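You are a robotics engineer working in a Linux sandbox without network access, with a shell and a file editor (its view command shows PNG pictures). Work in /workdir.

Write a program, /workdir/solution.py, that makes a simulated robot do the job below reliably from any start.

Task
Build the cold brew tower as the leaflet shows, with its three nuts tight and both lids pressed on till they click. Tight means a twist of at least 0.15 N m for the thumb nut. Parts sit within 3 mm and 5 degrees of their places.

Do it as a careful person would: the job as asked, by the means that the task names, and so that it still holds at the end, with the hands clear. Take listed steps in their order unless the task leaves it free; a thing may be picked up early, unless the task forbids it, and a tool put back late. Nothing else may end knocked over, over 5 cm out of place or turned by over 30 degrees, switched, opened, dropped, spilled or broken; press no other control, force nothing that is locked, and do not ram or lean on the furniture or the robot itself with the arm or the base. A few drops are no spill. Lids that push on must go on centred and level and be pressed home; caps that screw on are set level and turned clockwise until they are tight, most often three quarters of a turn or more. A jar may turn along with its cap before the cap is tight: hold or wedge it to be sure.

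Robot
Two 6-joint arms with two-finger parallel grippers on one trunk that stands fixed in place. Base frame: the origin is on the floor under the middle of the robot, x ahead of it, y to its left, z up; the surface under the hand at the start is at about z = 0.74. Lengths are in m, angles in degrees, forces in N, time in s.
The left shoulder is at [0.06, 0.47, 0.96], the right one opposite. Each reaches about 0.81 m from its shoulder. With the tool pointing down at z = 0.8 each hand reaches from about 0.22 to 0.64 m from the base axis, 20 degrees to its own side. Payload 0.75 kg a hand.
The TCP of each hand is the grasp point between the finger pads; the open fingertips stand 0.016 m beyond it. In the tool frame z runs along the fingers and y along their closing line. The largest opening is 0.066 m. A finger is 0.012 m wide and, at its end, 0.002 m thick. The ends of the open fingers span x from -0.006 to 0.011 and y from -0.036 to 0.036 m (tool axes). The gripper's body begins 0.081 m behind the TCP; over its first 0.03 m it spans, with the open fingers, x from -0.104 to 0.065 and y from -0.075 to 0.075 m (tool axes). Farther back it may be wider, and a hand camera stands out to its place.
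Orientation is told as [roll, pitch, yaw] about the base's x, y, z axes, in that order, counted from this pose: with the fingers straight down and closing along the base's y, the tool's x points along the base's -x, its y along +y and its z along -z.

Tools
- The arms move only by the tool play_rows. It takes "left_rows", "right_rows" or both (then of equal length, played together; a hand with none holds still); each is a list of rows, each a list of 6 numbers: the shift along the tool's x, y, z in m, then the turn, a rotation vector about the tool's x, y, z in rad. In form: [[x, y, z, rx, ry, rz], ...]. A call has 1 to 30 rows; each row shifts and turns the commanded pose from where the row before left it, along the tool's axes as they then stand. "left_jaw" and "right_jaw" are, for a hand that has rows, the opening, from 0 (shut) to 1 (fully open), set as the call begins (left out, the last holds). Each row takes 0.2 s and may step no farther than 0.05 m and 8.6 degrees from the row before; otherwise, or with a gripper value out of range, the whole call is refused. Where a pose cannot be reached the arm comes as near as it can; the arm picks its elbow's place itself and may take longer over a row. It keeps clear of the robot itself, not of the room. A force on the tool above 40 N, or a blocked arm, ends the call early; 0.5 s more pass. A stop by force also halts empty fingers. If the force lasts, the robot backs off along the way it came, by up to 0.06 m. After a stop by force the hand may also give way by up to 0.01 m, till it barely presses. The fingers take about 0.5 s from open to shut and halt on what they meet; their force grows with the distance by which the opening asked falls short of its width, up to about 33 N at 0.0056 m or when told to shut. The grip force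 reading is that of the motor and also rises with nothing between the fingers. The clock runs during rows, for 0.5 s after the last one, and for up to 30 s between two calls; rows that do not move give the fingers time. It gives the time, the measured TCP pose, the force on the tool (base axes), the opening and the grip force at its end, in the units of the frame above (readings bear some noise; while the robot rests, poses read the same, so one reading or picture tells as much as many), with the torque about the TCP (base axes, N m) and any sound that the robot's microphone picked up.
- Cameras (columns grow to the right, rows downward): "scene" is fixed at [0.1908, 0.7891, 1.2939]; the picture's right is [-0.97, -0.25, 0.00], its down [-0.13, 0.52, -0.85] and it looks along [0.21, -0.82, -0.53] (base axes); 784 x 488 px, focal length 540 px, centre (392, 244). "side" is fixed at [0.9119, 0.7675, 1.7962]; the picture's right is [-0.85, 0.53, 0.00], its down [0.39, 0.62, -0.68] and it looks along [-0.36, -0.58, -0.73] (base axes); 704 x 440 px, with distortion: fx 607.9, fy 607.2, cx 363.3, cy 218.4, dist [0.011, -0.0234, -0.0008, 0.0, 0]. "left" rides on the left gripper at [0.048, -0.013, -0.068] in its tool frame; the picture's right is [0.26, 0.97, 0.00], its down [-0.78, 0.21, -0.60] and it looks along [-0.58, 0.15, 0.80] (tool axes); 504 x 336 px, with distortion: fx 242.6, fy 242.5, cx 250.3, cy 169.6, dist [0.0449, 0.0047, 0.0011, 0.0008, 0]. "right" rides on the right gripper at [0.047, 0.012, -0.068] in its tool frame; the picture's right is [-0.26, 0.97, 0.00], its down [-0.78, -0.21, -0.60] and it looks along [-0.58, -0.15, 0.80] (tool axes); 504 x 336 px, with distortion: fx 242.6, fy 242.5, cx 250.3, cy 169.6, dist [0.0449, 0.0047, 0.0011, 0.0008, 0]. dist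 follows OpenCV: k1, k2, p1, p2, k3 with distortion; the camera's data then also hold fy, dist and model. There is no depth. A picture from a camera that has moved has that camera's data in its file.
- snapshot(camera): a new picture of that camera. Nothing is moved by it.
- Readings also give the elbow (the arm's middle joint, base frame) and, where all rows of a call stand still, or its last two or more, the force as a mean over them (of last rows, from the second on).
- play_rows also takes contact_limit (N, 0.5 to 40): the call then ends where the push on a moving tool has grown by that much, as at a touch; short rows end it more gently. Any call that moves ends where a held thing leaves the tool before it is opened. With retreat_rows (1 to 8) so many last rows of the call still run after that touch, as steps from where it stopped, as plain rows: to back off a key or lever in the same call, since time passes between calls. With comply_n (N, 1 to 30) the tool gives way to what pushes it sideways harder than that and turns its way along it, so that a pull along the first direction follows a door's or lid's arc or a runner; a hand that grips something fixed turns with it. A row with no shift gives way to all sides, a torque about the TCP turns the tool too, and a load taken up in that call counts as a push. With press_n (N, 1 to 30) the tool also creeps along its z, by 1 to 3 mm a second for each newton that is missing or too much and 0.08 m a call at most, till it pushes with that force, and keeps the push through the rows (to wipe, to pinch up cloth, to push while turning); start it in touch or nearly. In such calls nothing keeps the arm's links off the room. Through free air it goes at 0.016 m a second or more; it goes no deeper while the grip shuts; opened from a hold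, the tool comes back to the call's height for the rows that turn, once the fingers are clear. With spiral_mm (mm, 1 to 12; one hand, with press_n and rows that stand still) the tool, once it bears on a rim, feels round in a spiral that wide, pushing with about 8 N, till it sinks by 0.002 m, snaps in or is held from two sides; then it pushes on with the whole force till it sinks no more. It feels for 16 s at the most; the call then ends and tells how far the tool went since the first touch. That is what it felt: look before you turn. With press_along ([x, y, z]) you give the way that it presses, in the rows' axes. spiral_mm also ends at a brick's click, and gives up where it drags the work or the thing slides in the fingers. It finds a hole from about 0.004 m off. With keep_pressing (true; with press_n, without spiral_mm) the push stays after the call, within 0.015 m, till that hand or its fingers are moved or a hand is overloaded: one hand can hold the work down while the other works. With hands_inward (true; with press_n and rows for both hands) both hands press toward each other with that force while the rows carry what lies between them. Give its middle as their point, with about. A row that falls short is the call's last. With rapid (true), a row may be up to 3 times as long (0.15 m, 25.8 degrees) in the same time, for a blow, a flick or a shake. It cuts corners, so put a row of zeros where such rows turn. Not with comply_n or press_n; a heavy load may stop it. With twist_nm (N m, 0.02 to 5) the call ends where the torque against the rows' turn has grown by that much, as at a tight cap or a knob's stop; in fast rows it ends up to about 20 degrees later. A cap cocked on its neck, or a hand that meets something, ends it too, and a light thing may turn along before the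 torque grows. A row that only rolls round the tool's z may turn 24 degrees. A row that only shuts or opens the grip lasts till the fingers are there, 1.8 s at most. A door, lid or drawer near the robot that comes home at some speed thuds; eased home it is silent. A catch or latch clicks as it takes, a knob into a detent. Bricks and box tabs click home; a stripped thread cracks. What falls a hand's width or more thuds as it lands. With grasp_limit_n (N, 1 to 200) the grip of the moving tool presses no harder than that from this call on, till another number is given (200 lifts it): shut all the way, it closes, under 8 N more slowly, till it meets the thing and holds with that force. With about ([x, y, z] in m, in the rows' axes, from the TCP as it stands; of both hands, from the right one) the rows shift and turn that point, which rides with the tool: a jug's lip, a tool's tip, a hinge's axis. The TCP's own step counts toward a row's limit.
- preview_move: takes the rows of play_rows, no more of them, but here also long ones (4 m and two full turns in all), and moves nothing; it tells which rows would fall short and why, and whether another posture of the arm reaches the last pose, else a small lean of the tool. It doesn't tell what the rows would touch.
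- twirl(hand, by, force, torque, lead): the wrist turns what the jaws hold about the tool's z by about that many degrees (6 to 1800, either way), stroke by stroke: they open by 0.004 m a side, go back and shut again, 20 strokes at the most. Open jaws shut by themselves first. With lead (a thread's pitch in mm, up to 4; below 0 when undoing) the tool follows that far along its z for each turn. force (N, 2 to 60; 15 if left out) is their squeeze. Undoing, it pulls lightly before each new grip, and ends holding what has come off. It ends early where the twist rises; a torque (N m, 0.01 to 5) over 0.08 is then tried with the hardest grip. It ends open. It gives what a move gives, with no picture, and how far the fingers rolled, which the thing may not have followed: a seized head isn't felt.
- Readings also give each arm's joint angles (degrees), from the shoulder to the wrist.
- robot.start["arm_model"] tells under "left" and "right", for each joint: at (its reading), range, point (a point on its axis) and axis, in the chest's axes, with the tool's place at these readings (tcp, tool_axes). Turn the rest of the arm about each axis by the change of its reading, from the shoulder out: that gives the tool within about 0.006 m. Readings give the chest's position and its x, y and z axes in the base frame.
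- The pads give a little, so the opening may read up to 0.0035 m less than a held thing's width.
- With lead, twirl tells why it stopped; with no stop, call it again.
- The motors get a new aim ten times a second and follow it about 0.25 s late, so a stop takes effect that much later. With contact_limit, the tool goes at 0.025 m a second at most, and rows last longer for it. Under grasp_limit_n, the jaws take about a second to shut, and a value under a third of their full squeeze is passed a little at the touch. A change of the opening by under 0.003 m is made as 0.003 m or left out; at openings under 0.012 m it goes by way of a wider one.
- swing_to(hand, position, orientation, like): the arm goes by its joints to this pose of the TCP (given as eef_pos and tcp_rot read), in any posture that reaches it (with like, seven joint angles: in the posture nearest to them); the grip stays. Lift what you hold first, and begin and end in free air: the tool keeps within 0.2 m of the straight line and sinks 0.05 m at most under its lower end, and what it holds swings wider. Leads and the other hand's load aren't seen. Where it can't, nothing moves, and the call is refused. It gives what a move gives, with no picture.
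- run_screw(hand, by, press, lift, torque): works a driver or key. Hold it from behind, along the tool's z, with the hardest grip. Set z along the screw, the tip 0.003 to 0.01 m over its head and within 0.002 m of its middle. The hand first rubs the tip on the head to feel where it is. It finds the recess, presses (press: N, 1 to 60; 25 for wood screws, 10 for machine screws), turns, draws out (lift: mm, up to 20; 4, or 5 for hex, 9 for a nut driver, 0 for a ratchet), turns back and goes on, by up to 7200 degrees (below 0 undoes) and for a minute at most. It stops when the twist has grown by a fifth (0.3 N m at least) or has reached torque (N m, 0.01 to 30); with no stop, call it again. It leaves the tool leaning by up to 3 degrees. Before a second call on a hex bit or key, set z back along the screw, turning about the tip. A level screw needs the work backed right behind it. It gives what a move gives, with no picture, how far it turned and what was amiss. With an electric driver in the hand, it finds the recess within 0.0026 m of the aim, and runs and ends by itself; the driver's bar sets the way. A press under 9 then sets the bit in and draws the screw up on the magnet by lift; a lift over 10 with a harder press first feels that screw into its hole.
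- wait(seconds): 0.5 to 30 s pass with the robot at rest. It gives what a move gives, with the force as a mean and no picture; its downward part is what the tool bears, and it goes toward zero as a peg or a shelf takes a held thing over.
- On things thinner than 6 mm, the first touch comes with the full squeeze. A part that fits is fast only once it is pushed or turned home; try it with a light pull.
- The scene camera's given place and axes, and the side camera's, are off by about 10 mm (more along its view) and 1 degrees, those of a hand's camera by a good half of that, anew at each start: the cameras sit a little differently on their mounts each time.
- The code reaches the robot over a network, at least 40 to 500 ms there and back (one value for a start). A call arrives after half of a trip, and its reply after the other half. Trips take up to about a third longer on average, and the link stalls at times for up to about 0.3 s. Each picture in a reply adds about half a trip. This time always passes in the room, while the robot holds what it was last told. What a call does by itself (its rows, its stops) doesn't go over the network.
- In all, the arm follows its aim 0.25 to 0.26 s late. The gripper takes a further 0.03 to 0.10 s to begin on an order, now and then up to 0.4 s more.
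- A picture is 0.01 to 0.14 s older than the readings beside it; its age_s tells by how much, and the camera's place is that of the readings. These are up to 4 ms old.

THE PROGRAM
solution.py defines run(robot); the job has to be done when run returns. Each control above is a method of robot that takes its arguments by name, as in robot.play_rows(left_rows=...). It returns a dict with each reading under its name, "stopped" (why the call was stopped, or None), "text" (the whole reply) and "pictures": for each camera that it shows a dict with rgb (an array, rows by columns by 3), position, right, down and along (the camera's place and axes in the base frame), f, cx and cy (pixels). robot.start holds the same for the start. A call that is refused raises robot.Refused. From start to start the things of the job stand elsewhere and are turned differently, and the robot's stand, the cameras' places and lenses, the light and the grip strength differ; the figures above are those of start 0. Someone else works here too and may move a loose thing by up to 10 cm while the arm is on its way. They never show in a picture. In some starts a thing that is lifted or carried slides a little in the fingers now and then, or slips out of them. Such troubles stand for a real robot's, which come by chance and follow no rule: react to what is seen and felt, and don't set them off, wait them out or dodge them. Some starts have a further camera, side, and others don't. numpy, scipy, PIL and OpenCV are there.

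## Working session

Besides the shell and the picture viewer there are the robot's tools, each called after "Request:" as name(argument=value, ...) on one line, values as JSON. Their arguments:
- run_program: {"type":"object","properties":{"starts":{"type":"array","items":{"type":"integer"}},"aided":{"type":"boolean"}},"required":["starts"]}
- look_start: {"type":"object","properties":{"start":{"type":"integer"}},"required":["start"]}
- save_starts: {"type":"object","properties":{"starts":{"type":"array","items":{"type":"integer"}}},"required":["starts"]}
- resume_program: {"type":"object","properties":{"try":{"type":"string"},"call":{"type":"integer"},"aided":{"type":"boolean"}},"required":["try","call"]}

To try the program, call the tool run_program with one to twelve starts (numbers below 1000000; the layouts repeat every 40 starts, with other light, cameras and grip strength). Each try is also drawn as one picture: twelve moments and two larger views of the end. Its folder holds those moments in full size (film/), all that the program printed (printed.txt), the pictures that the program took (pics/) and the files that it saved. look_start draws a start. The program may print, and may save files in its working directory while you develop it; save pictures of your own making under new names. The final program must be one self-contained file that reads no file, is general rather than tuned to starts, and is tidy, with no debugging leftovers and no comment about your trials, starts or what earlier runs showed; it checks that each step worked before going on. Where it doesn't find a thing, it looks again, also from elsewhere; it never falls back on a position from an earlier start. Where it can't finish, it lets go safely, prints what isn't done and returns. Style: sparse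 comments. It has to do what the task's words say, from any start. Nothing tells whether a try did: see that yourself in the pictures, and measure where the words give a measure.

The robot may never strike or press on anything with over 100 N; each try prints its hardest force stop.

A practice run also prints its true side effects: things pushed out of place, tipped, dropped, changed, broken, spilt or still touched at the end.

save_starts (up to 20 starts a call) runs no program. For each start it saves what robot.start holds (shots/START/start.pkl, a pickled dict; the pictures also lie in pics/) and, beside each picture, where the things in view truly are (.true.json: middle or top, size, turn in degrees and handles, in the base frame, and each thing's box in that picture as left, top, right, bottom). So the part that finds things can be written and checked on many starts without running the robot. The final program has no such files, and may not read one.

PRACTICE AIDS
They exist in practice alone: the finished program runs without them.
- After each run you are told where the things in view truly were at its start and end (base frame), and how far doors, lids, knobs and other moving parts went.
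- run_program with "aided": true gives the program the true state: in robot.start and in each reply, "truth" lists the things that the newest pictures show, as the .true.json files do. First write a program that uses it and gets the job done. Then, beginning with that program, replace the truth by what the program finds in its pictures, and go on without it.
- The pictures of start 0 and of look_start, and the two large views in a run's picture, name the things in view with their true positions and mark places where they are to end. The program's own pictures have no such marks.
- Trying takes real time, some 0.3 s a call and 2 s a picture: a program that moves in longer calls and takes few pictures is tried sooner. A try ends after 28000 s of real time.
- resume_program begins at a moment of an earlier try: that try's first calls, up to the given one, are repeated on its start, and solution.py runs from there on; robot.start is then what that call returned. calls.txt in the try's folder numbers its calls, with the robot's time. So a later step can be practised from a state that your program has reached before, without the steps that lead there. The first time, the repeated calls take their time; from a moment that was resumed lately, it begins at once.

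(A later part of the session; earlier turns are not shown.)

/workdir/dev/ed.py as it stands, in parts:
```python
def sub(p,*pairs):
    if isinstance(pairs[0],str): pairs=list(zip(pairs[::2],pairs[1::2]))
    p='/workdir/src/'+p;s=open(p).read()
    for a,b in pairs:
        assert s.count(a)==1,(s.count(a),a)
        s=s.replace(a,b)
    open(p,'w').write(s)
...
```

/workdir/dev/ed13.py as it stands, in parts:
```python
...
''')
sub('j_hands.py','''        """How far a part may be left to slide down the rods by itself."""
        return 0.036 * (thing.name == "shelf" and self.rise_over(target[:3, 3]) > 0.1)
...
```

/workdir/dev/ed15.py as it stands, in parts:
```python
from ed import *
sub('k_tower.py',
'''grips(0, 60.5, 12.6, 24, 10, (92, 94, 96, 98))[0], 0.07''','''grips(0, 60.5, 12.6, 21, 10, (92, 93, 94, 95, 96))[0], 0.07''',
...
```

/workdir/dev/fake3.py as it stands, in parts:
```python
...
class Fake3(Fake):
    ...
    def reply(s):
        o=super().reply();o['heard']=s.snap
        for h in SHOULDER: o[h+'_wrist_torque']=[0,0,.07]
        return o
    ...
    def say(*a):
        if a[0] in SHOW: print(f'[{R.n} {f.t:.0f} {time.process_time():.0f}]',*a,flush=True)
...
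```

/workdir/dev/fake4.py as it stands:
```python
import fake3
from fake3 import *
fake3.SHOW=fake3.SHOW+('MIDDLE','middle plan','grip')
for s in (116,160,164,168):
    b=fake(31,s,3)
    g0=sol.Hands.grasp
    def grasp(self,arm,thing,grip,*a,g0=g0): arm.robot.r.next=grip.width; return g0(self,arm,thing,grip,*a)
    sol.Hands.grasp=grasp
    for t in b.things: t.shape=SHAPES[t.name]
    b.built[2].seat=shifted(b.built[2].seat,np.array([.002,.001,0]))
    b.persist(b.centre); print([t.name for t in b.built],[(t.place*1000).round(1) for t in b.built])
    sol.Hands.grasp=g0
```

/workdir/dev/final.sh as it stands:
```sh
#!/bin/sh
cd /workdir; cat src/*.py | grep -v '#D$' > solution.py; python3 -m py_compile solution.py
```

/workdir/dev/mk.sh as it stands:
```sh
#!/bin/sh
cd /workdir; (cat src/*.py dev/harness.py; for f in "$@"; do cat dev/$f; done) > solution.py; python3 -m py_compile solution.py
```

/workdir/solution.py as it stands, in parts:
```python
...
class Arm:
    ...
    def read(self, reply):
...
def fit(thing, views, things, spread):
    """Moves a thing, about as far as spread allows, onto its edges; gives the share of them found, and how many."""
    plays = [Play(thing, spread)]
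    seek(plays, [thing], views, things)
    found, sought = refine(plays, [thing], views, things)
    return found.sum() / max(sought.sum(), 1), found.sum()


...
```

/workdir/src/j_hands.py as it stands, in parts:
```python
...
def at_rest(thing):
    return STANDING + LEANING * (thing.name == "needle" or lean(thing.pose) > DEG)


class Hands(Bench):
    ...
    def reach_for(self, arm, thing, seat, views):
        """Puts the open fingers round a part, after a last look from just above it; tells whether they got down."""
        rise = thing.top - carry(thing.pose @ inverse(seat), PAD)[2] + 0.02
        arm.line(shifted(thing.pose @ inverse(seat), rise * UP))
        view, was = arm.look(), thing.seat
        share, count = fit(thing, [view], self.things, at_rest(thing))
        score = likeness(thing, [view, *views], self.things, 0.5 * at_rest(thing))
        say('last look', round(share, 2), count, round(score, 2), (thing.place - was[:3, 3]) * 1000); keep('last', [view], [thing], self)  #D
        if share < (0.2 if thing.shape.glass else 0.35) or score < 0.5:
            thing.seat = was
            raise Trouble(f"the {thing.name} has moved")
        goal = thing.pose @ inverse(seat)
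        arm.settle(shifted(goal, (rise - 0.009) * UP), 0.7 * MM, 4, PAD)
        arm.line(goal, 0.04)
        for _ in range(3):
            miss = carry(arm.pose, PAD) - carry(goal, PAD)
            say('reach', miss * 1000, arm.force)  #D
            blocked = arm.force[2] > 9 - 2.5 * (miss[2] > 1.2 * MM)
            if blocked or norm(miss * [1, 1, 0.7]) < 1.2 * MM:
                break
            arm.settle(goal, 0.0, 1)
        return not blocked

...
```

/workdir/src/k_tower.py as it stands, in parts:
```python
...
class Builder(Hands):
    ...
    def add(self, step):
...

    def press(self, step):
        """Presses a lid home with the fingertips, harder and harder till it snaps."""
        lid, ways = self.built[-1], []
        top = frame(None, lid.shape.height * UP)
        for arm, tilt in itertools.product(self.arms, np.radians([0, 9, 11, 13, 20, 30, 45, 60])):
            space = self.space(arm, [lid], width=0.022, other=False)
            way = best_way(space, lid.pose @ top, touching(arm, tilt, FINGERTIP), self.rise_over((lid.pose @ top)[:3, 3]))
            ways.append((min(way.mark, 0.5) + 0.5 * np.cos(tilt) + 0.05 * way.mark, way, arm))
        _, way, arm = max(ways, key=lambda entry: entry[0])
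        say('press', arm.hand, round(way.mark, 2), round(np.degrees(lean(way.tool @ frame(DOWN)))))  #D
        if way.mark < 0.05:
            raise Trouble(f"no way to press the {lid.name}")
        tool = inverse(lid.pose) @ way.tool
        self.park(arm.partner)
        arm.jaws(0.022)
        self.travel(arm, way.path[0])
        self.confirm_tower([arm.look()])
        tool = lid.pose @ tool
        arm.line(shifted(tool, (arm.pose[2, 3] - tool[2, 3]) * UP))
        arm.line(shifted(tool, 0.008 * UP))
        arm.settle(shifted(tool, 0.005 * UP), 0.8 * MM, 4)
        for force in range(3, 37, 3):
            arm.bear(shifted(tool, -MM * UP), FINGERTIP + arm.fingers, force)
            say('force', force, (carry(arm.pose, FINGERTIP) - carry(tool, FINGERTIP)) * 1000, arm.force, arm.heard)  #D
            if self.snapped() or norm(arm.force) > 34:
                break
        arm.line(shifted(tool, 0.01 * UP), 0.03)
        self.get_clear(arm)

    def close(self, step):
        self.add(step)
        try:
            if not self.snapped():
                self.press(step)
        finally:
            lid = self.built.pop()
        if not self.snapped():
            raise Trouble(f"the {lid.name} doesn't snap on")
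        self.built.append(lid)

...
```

```bash
cd /workdir; cat src/d_view.py | grep -v '#D$'
```

```text
# ---------------------------------------------------------------- cameras

GAMMA = 0.7


def camera_pose(picture):
    u, _, v = np.linalg.svd(np.column_stack([picture["right"], picture["down"], picture["along"]]))
    return frame(u @ v, picture["position"])


class View:
    """A picture of a hand's camera, with the state of both arms."""

    def __init__(self, arm, picture):
        self.arm, self.rgb = arm, np.asarray(picture["rgb"])
        self.focal = np.array([picture["f"], picture.get("fy", picture["f"])])
        self.centre = np.array([picture["cx"], picture["cy"]])
        self.bend = np.asarray(picture.get("dist", np.zeros(5)), float)
        self.readings = {a.hand: a.reading for a in (arm, arm.partner)}
        self.widths = {a.hand: a.width for a in (arm, arm.partner)}
        self.play = np.zeros(6)
        self.locate()

    def tones(self):
        """The picture with its dark parts lifted, so that their edges count as much."""
        return (255 * (self.rgb / 255) ** GAMMA).astype(np.float32)

    def locate(self):
        arm = self.arm
        self.tools = {a.hand: forward(a.hand, self.readings[a.hand] + a.offset) for a in (arm, arm.partner)}
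        self.q = self.readings[arm.hand] + arm.offset + self.play
        self.pose = forward(arm.hand, self.q) @ arm.mount
        self.eye = self.pose[:3, 3]

    def move(self, by):
        """Corrects where the camera and its hand are thought to have been."""
        self.pose, self.tools = by @ self.pose, {**self.tools, self.arm.hand: by @ self.tools[self.arm.hand]}
        self.eye = self.pose[:3, 3]

    def project(self, points):
        """Pixels of points; those behind or far beside the camera end outside the picture."""
        p = (points - self.eye) @ self.pose[:3, :3]
        depth = np.maximum(p[..., 2], 0.5 * np.hypot(p[..., 0], p[..., 1]) + 1e-9)
        x, y = p[..., 0] / depth, p[..., 1] / depth
        k1, k2, p1, p2, k3 = self.bend
        r = x * x + y * y
        gain = 1 + r * (k1 + r * (k2 + r * k3))
        return self.centre + self.focal * np.stack([x * gain + 2 * p1 * x * y + p2 * (r + 2 * x * x),
                                                    y * gain + 2 * p2 * x * y + p1 * (r + 2 * y * y)], -1)

    def straightened(self, pixels):
        matrix = np.column_stack([np.vstack([np.diag(self.focal), [0, 0]]), [*self.centre, 1]])
        return cv2.undistortPoints(np.reshape(pixels, (-1, 1, 2)).astype(float), matrix, self.bend).reshape(-1, 2)

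    def onto(self, flat, centre, normal):
        """Where the rays through straightened pixels meet a plane."""
        rays = np.column_stack([flat, np.ones(len(flat))]) @ self.pose[:3, :3].T
        return self.eye + rays * ((centre - self.eye) @ normal / (rays @ normal))[:, None]

    def sample(self, image, pixels, order=cv2.INTER_LINEAR):
        grid = np.asarray(pixels, np.float32)
        return cv2.remap(image, grid if grid.ndim == 3 else grid[:, None], None, order).reshape(
            grid.shape[:-1] + image.shape[2:])


def sighting(arm, point, azimuth, slant, distance, roll=0.0, low=12 * DEG):
    """The tool's pose from which its camera sees a point, low off the picture's middle and so clear of the fingers.

    slant is the angle between the line of sight and straight down."""
    sight = turn(1, low) @ arm.mount[:3, 2]
    axis = np.cross(sight, UP)
    axes = aim(azimuth, slant, roll)
    rotation = axes @ from_rotvec(unit(axis) * np.arcsin(norm(axis)))
    return frame(rotation, point - distance * axes[:, 2] - rotation @ arm.mount[:3, 3])


# ---------------------------------------------------------------- calibration on the leaflet

PRIOR = np.r_[np.full(6, 3 * DEG), np.full(3, 7 * MM), np.full(3, 0.6 * DEG)]
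ENCODER = 0.035 * DEG


def camera_jacobian(arm, q):
    """The camera's shift and turn, in its own axes, for the joints' and the mount's errors."""
    pose = forward(arm.hand, q) @ arm.mount
    return np.hstack([np.kron(np.eye(2), pose[:3, :3].T) @ jacobian(arm.hand, q, pose[:3, 3]), np.eye(6)])


def skew(v):
    return np.cross(np.eye(3), v[..., None, :])


def telling_poses(arm, space, centre, count, rng):
    """Postures with the leaflet in view that together tell most about the arm's errors."""
    pool = []
    for azimuth, slant, distance, roll, aside in rng.uniform([-75, 25, 0.24, -65, -0.08], [75, 72, 0.5, 65, 0.08], (900, 5)):
        q = joints(arm.hand, sighting(arm, centre + [0, aside, 0], azimuth * DEG, slant * DEG, distance, roll * DEG))
        if q is not None and leeway(q) > 8 * DEG and q[4] > 20 * DEG and space.clearance(q, False) > 0.02:
            pose = forward(arm.hand, q) @ arm.mount
            back, lever = pose[:3, :3].T, pose[:3, 3] - centre
            world = np.block([[back, -back @ skew(lever), (back @ lever)[:, None]], [0 * back, back, np.zeros((3, 1))]])
            j = camera_jacobian(arm, q)
            noise = ENCODER**2 * j[:, :6] @ j[:, :6].T + np.diag(np.repeat([0.2 * MM, 0.04 * DEG], 3) ** 2)
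            j = np.hstack([j, world])
            pool.append((q, j.T @ np.linalg.solve(noise, j)))
    known, chosen = np.diag(np.r_[PRIOR**-2, np.ones(7)]), []
    for _ in range(min(count, len(pool))):
        q, gain = pool.pop(int(np.argmax([np.linalg.slogdet(known + gain)[1] for _, gain in pool])))
        known = known + gain
        chosen.append(q)
    tour = [arm.q]
    while chosen:
        tour.append(chosen.pop(int(np.argmin([np.abs(q - tour[-1]).max() for q in chosen]))))
    return tour[1:]


def grey_and_mask(view):
    grey = view.rgb.mean(2).astype(np.float32)
    dark = (grey < 0.4 * np.percentile(grey, 97)).astype(np.uint8)
    return grey, 1 - cv2.dilate(cv2.morphologyEx(dark, cv2.MORPH_OPEN, np.ones((7, 7))), np.ones((7, 7)))


def matched_points(views, leaflet):
    """Sightings (view, point, straightened pixel) of features that two pictures share."""
    sift, found = cv2.SIFT_create(900, contrastThreshold=0.015), []
    for view in views:
        grey, mask = grey_and_mask(view)
        keys, codes = sift.detectAndCompute(grey.astype(np.uint8), mask)
        if len(keys) > 20:
            flat = view.straightened(np.array([key.pt for key in keys]) - 0.25)
            found.append((view, flat, np.sqrt(codes / codes.sum(1, keepdims=True))))
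    sightings, points = {view: ([], []) for view in views}, []
    for (one, flat_a, codes_a), (two, flat_b, codes_b) in itertools.combinations(found, 2):
        alike = codes_a @ codes_b.T
        best = alike.argmax(1)
        second, first = np.sqrt(np.maximum(2 - 2 * np.partition(alike, -2, 1)[:, -2:], 0)).T
        a = np.flatnonzero((first < 0.8 * second) & (alike.argmax(0)[best] == np.arange(len(best))))
        if len(a) < 18:
            continue
        agree = cv2.findHomography(flat_a[a], flat_b[best[a]], cv2.RANSAC, 1.2 / one.focal[0])[1]
        a = a[agree.ravel() > 0] if agree is not None else []
        if len(a) < 18:
            continue
        a = a[np.linspace(0, len(a) - 1, 14).astype(int)]
        here, there = one.onto(flat_a[a], *leaflet), two.onto(flat_b[best[a]], *leaflet)
        if np.median(norm(here - there)) < 0.15:
            for view, flat in ((one, flat_a[a]), (two, flat_b[best[a]])):
                sightings[view][0].extend(range(len(points), len(points) + len(a)))
                sightings[view][1].extend(flat)
            points.extend((here + there) / 2)
    return sightings, np.array(points)


def tracked_points(views, leaflet):
    """Sightings of corners in a mosaic of the leaflet, to a small part of a pixel."""
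    centre, normal = leaflet
    across = unit(np.cross(normal, UP))
    axes = np.array([across, np.cross(normal, across)]) * MM
    size = np.array([520, 380])
    grid = centre + (np.dstack(np.meshgrid(*map(np.arange, size))) - size / 2) @ axes
    layers = []
    for view in views:
        pixels = view.project(grid)
        grey, mask = grey_and_mask(view)
        grey, mask = view.sample(grey, pixels, cv2.INTER_CUBIC), view.sample(mask, pixels, cv2.INTER_NEAREST)
        light = cv2.GaussianBlur(grey * mask, (0, 0), 8) / (cv2.GaussianBlur(mask * 1.0, (0, 0), 8) + 1e-6)
        reach = norm(grid - view.eye)
        grain = reach / view.focal[0] / MM / np.maximum((grid - view.eye) @ normal / reach, 0.05) ** 0.7
        layers.append((((grey / (light + 5) - 1) * mask).astype(np.float32), mask, grain, grey))
    weights = [mask / grain**3 for _, mask, grain, _ in layers]
    mosaic, shade = (np.float32(sum(w * layer[k] for w, layer in zip(weights, layers)) / (sum(weights) + 1e-9)) for k in (0, 3))
    paper = (shade > 0.8 * np.percentile(shade, 90)).astype(np.uint8)
    paper = cv2.erode(cv2.morphologyEx(paper, cv2.MORPH_CLOSE, np.ones((41, 41))), np.ones((15, 15)))
    corners = cv2.goodFeaturesToTrack(mosaic, 300, 0.02, 12, mask=paper, blockSize=9)
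    if corners is None:
        raise Trouble("the leaflet can't be made out")
    sightings = {}
    for view, (layer, mask, grain, _) in zip(views, layers):
        soft = cv2.GaussianBlur(mosaic, (0, 0), np.clip(0.6 * np.median(grain), 0.5, 3))
        pair = [np.clip(128 + 200 * image, 0, 255).astype(np.uint8) for image in (soft, layer)]
        moved, kept, _ = cv2.calcOpticalFlowPyrLK(*pair, corners, None, winSize=(21, 21), maxLevel=1, criteria=(3, 30, 0.005))
        whole = cv2.erode(mask, np.ones((25, 25)))
        ids = [i for i, (old, new) in enumerate(zip(corners[:, 0].tolist(), moved[:, 0].tolist()))
               if kept[i] and whole[int(old[1]), int(old[0])] and cv2.matchTemplate(
                   cv2.getRectSubPix(soft, (21, 21), old), cv2.getRectSubPix(layer, (21, 21), new), cv2.TM_CCOEFF_NORMED) > 0.85]
        if len(ids) >= 12:
            sightings[view] = (ids, view.straightened(view.project(centre + (moved[ids, 0] - size / 2) @ axes)))
    return sightings, centre + (corners[:, 0] - size / 2) @ axes


def reprojection(p, flat, focal, scale):
    """For points in a camera's axes: the misses in pixels, and misses and slopes weighted against outliers."""
    seen = p[:, :2] / p[:, 2:]
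    miss = (flat - seen) * focal
    weight = (1 / np.hypot(scale, norm(miss)))[:, None]
    slope = np.dstack([np.broadcast_to(np.eye(2), (len(p), 2, 2)), -seen]) * (focal * weight / p[:, 2:])[..., None]
    return norm(miss), (miss * weight).ravel(), slope, np.dstack([-slope, slope @ skew(p)])


def solve_bundle(normal, right, free):
    """Solves normal equations whose unknowns after the first free ones are points that don't share terms."""
    normal = normal.tocsr()
    points, mixed = normal[free:, free:].tobsr((3, 3)), normal[free:, :free]
    points.data = np.linalg.inv(points.data)
    carried = points @ mixed
    head = np.linalg.solve((normal[:free, :free] - mixed.T @ carried).toarray(), right[:free] - carried.T @ right[free:])
    return np.r_[head, points @ right[free:] - carried @ head]


def adjust(arms, sightings, points, scales):
    """Bundle adjustment of joint offsets, camera mounts and points; gives the points that fit well."""
    views = [view for view, (ids, _) in sightings.items() if len(ids)]
    if min(sum(view.arm is arm for view in views) for arm in arms) < 4:
        raise Trouble("the leaflet is seen too seldom")
    first, free = points.copy(), 24 + 6 * len(views)
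    stiffness = np.r_[PRIOR, PRIOR, np.full(free - 24, ENCODER), np.full(points.size, 0.1)] ** -2
    for scale in scales:
        blocks, misses, fits = [], [], np.zeros(len(points))
        for k, view in enumerate(views):
            ids, flat = map(np.array, sightings[view])
            off, miss, slope, camera = reprojection((points[ids] - view.eye) @ view.pose[:3, :3], flat, view.focal[0], scale)
            np.add.at(fits, ids, off < 2 * scale)
            camera = camera @ camera_jacobian(view.arm, view.q)
            values = np.dstack([camera, camera[..., :6], slope @ view.pose[:3, :3].T]).reshape(-1, 21)
            own = np.r_[12 * arms.index(view.arm) + np.arange(12), 24 + 6 * k + np.arange(6)]
            columns = np.repeat(np.column_stack([np.tile(own, (len(ids), 1)), free + 3 * ids[:, None] + np.arange(3)]), 2, 0)
            blocks.append(sparse.csr_matrix((values.ravel(), columns.ravel(), 21 * np.arange(len(values) + 1)),
                                            (len(values), len(stiffness))))
            misses.append(miss)
        drift = [inverse(arm.nominal_mount) @ arm.mount for arm in arms]
        state = np.concatenate([np.r_[arm.offset, d[:3, 3], to_rotvec(d[:3, :3])] for arm, d in zip(arms, drift)]
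                               + [view.play for view in views] + [(points - first).ravel()])
        j = sparse.vstack(blocks)
        step = solve_bundle(j.T @ j + sparse.diags(stiffness), j.T @ np.concatenate(misses) - stiffness * state, free)
        for arm, change in zip(arms, step[:24].reshape(2, 12)):
            arm.offset, arm.mount = arm.offset + change[:6], twisted(arm.mount, change[6:])
        for view, change in zip(views, step[24:free].reshape(-1, 6)):
            view.play = view.play + change
        for view in sightings:
            view.locate()
        points = points + step[free:].reshape(-1, 3)
    return points[fits >= 2], np.sqrt(np.mean([view.play**2 for view in views]))


def plane_through(points, centre, normal):
    for slack in (0.06, 0.02, 0.008, 0.003):
        near = points[np.abs((points - centre) @ normal) < slack]
        if len(near) < 40:
            raise Trouble("the leaflet can't be made out")
        centre = near.mean(0)
        normal = np.linalg.svd(near - centre, full_matrices=False)[2][2]
    middle = np.percentile(near, [2, 98], axis=0).mean(0)
    return middle - normal * ((middle - centre) @ normal), normal * np.sign(normal[0])


def calibrate(arms, views, leaflet):
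    """Finds the arms' and cameras' errors; gives the leaflet's middle and normal."""
    points, _ = adjust(arms, *matched_points(views, leaflet), scales=(20, 10, 5, 3, 2, 1, 1, 0.5, 0.5))
    leaflet = plane_through(points, np.median(points, 0), leaflet[1])
    for _ in range(2):
        points, play = adjust(arms, *tracked_points(views, leaflet), scales=(1, 0.4, 0.2, 0.2))
        leaflet = plane_through(points, *leaflet)
    if play > 1.5 * ENCODER:
        raise Trouble("the cameras and the joints don't agree")
    return leaflet


def finger_offset(views):
    """How far the open fingertips, as their own camera sees them, lie off their places in the tool."""
    grey = np.percentile([view.rgb.mean(2) for view in views], 85, axis=0).astype(np.float32)
    view, arm, tips, pixels = views[0], views[0].arm, [], []
    for side in (1, -1):
        tips.append(np.array([8, side * (arm.width / MM / 2 + 0.4), 15.8]) * MM)
        corner, *edges = view.project(carry(forward(arm.hand, view.q), tips[-1] + np.array(
            [[0, 0, 0], [-10, 0, 0], [3, 5 * side, -12]]) * MM))
        around = corner + np.dstack(np.meshgrid(*[np.arange(-20, 20, 0.2)] * 2))
        patch = view.sample(grey, around, cv2.INTER_CUBIC)
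        dark = around[patch <= np.percentile(patch, [3, 60]).mean()]
        pixels.append(dark[np.argsort(dark @ unit(edges - corner).sum(0))[:12]].mean(0))
    _, miss, slope, _ = reprojection(carry(inverse(arm.mount), tips), view.straightened(pixels), view.focal[0], 100)
    offset = arm.mount[:3, :3] @ np.linalg.lstsq(slope.reshape(-1, 3), miss, rcond=None)[0]
    return offset if norm(offset) < 5 * MM else np.zeros(3)
```

```bash
cd /workdir/dev; python3 - <<'EOF'
from ed import *
sub('j_hands.py','share, count = fit(thing, [view], self.things, at_rest(thing))','share, _ = fit(thing, [view], self.things, at_rest(thing))',
"say('last look', round(share, 2), count, ","say('last look', round(share, 2), ")
sub('k_tower.py','def press(self, step):','def press(self):','self.press(step)','self.press()')
EOF
cat > lint.py <<'EOF'
import ast,builtins,re,collections
src=open('/workdir/solution.py').read(); tree=ast.parse(src)
def names(n,ctx): return {x.id for x in ast.walk(n) if isinstance(x,ast.Name) and isinstance(x.ctx,ctx)}
def bound(n): return names(n,ast.Store)|{a.arg for a in ast.walk(n) if isinstance(a,ast.arg)}|{f.name for f in ast.walk(n) if isinstance(f,ast.FunctionDef)}|{h.name for h in ast.walk(n) if isinstance(h,ast.ExceptHandler) and h.name}
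G=set()
for n in tree.body:
    if isinstance(n,(ast.FunctionDef,ast.ClassDef)): G.add(n.name)
    elif isinstance(n,(ast.Import,ast.ImportFrom)): G|={(a.asname or a.name) for a in n.names}
    else: G|=names(n,ast.Store)
for f in [m for n in tree.body for m in ([n] if isinstance(n,ast.FunctionDef) else n.body if isinstance(n,ast.ClassDef) else []) if isinstance(m,ast.FunctionDef)]:
    B,Ld=bound(f),names(f,ast.Load)
    for x in B-Ld-{'_','self',f.name}: print('unused',x,f.name,f.lineno)
    for x in Ld-B-G-set(dir(builtins)): print('UNDEFINED',x,f.name,f.lineno)
C=collections.Counter(re.findall(r'\w+',src))
for n in ast.walk(tree):
    if isinstance(n,(ast.FunctionDef,ast.ClassDef)) and C[n.name]==1 and not n.name.startswith('__') and n.name!='run': print('never called',n.name)
print([g for g in G if C[g]==1])
A=collections.Counter((x.attr,type(x.ctx).__name__) for x in ast.walk(tree) if isinstance(x,ast.Attribute))
print('attrs never read',[a for (a,c) in A if c=='Store' and (a,'Load') not in A])
print(len(src.split('\n')),'lines; longest',max(map(len,src.split('\n'))))
EOF
./final.sh; python3 lint.py; OMP_NUM_THREADS=1 timeout 280 python3 fake4.py 2>&1 | tail -3; grep -n "for hint\|def aim" -A6 ../src/a_kin.py | head -20
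```

```text
[]
attrs never read []
2643 lines; longest 143
  File "/workdir/src/k_tower.py", line 681, in persist
    raise Trouble(trouble)
sol.Trouble: Builder.centre() missing 3 required positional arguments: 'name', 'draw', and 'limits'
102:def aim(azimuth, tilt, roll=0.0):
103-    """Tool axes with the fingers leaning by tilt from straight down towards azimuth."""
104-    return turn(2, azimuth) @ turn(1, -tilt) @ DOWN @ turn(2, roll)
105-
106-
107-def links(hand, q):
108-    """The tool's pose, a point on each joint's axis, and the axes."""
```

```bash
cd /workdir/dev; sed -i 's/b.persist(b.centre);/b.centre("beaker", b.draw_beaker, (1.5, 1.7, 2.0));/' fake4.py; export OMP_NUM_THREADS=1; (timeout 500 python3 fake4.py > /tmp/a.txt 2>&1 & timeout 500 python3 fake3.py 35 217 0 > /tmp/b.txt 2>&1; wait); tail -12 /tmp/a.txt | cut -c1-200; grep -v "viewpoints\|bring" /tmp/b.txt | tail -22 | cut -c1-160
```

```text
[372 56 11] MIDDLE True [0. 0. 0.] [ 0.42  0.26 77.6 ]
['base', 'coaster', 'beaker', 'brown lid'] [array([336.7, -20.2, 741.4]), array([337.6, -19.6, 757.7]), array([337.2, -19.9, 767. ]), array([337.3, -19.8, 819. ])]
[379 17 12] MIDDLE True [2.92 1.63 0.  ] [ 3.29  1.64 77.6 ]
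[379 17 16] middle plan left 0.63 -0.0155
[394 39 16] grip 21.0 [-0.62  0.76 -3.42]
[408 66 18] MIDDLE True [0. 0. 0.] [ 0.37  0.01 77.6 ]
['base', 'coaster', 'beaker', 'brown lid'] [array([337. , -20.6, 738.1]), array([337.7, -20.6, 754.4]), array([337.4, -20.6, 763.7]), array([337.9, -20.8, 815.7])]
[367 10 20] MIDDLE True [3.4  1.99 0.  ] [ 3.43  2.39 77.6 ]
[367 10 22] middle plan left 0.76 -0.0155
[381 28 23] grip 21.0 [-0.18 -1.07  3.36]
[395 51 24] MIDDLE True [0. 0. 0.] [ 0.04  0.41 77.6 ]
['base', 'coaster', 'beaker', 'brown lid'] [array([367.6,  71.1, 740.2]), array([367.7,  71.9, 756.5]), array([367.7,  71.5, 765.8]), array([367.5,  71.6, 817.8])]
[2260 3449 119] screw right 16 135 hold 0.07
[2600 3968 121] TROUBLE Trouble("the nut doesn't get tight")
Mishap: the nut doesn't get tight
[2608 3992 124] screw right 16 135 hold 0.07
[2947 4508 126] TROUBLE Trouble("the nut doesn't get tight")
Mishap: the nut doesn't get tight
[2955 4534 129] screw right 16 135 hold 0.07
[3296 5055 132] TROUBLE Trouble("the nut doesn't get tight")
Mishap: the nut doesn't get tight
[3304 5080 135] screw right 16 135 hold 0.07
[3644 5597 137] TROUBLE Trouble("the nut doesn't get tight")
Mishap: the nut doesn't get tight
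Traceback (most recent call last):
  File "/workdir/dev/fake3.py", line 43, in <module>
    for st in LEAFLET[n:int(sys.argv[4]) if len(sys.argv)>4 else None]: b.carry_out(st)
                                                                        ~~~~~~~~~~~^^^^
  File "/workdir/src/k_tower.py", line 690, in carry_out
    self.persist(self.screw, step)
    ~~~~~~~~~~~~^^^^^^^^^^^^^^^^^^
  File "/workdir/src/k_tower.py", line 681, in persist
    raise Trouble(trouble)
sol.Trouble: the nut doesn't get tight
```

```bash
cd /workdir/dev; sed -i "s/o\[h+'_wrist_torque'\]=\[0,0,.07\]/o[h+'_wrist_torque']=[0,0,.07 if s.turns<4 else .3]/" fake3.py; export OMP_NUM_THREADS=1; timeout 500 python3 fake3.py 35 217 12 2>&1 | grep -v "viewpoints\|bring" | tail -12 | cut -c1-160; ./mk.sh full.py; cd ..; rm -rf src_036; cp -r src src_036; tail -3 solution.py; df -h /workdir | tail -1; du -sh runs
```

```text
[225 231 18] screw right 16 130 hold 0.07
[303 364 21] plan nut left 1.24 (0.0, 0, 0.0102, array([ -16.,   47.,   74.,    0.,   59., -106.]))
[340 426 24] start thread 20
[354 454 27] screw left 0 205 hold 0.07
[433 606 31] plan nut left 1.06 (0.0, 20, 0.0102, array([ -17.,   53.,   65.,   12.,   79., -147.]))
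[467 665 33] start thread 45
[479 689 36] screw right 0 205 hold 0.07
[558 840 39] plan tank right 1.35 (0.0, 20, 0.054, array([ 8., 36., 90., -1., 34.,  2.]))
[600 899 43] plan pale lid right 0.54 (0.0, 15, 0.015, array([   3.,   22.,  126.,   15.,   44., -147.]))
[640 960 47] press right 1.29 13
[655 986 49] plan needle right 0.5 (0.0, 70, 0.086, array([  6.,  27., 145.,  -0., -62.,   0.]))
end 54.002532905
    if not hasattr(v, 'png'): v.png = cv2.imencode('.jpg', v.rgb, [cv2.IMWRITE_JPEG_QUALITY, 97, cv2.IMWRITE_JPEG_SAMPLING_FACTOR, cv2.IMWRITE_JPEG_SAMPLING_FACTOR_444])[1]
    return v.png
run = harnessed(run)
/dev/vda        252G   16G   66G  20% /
14G	runs
```

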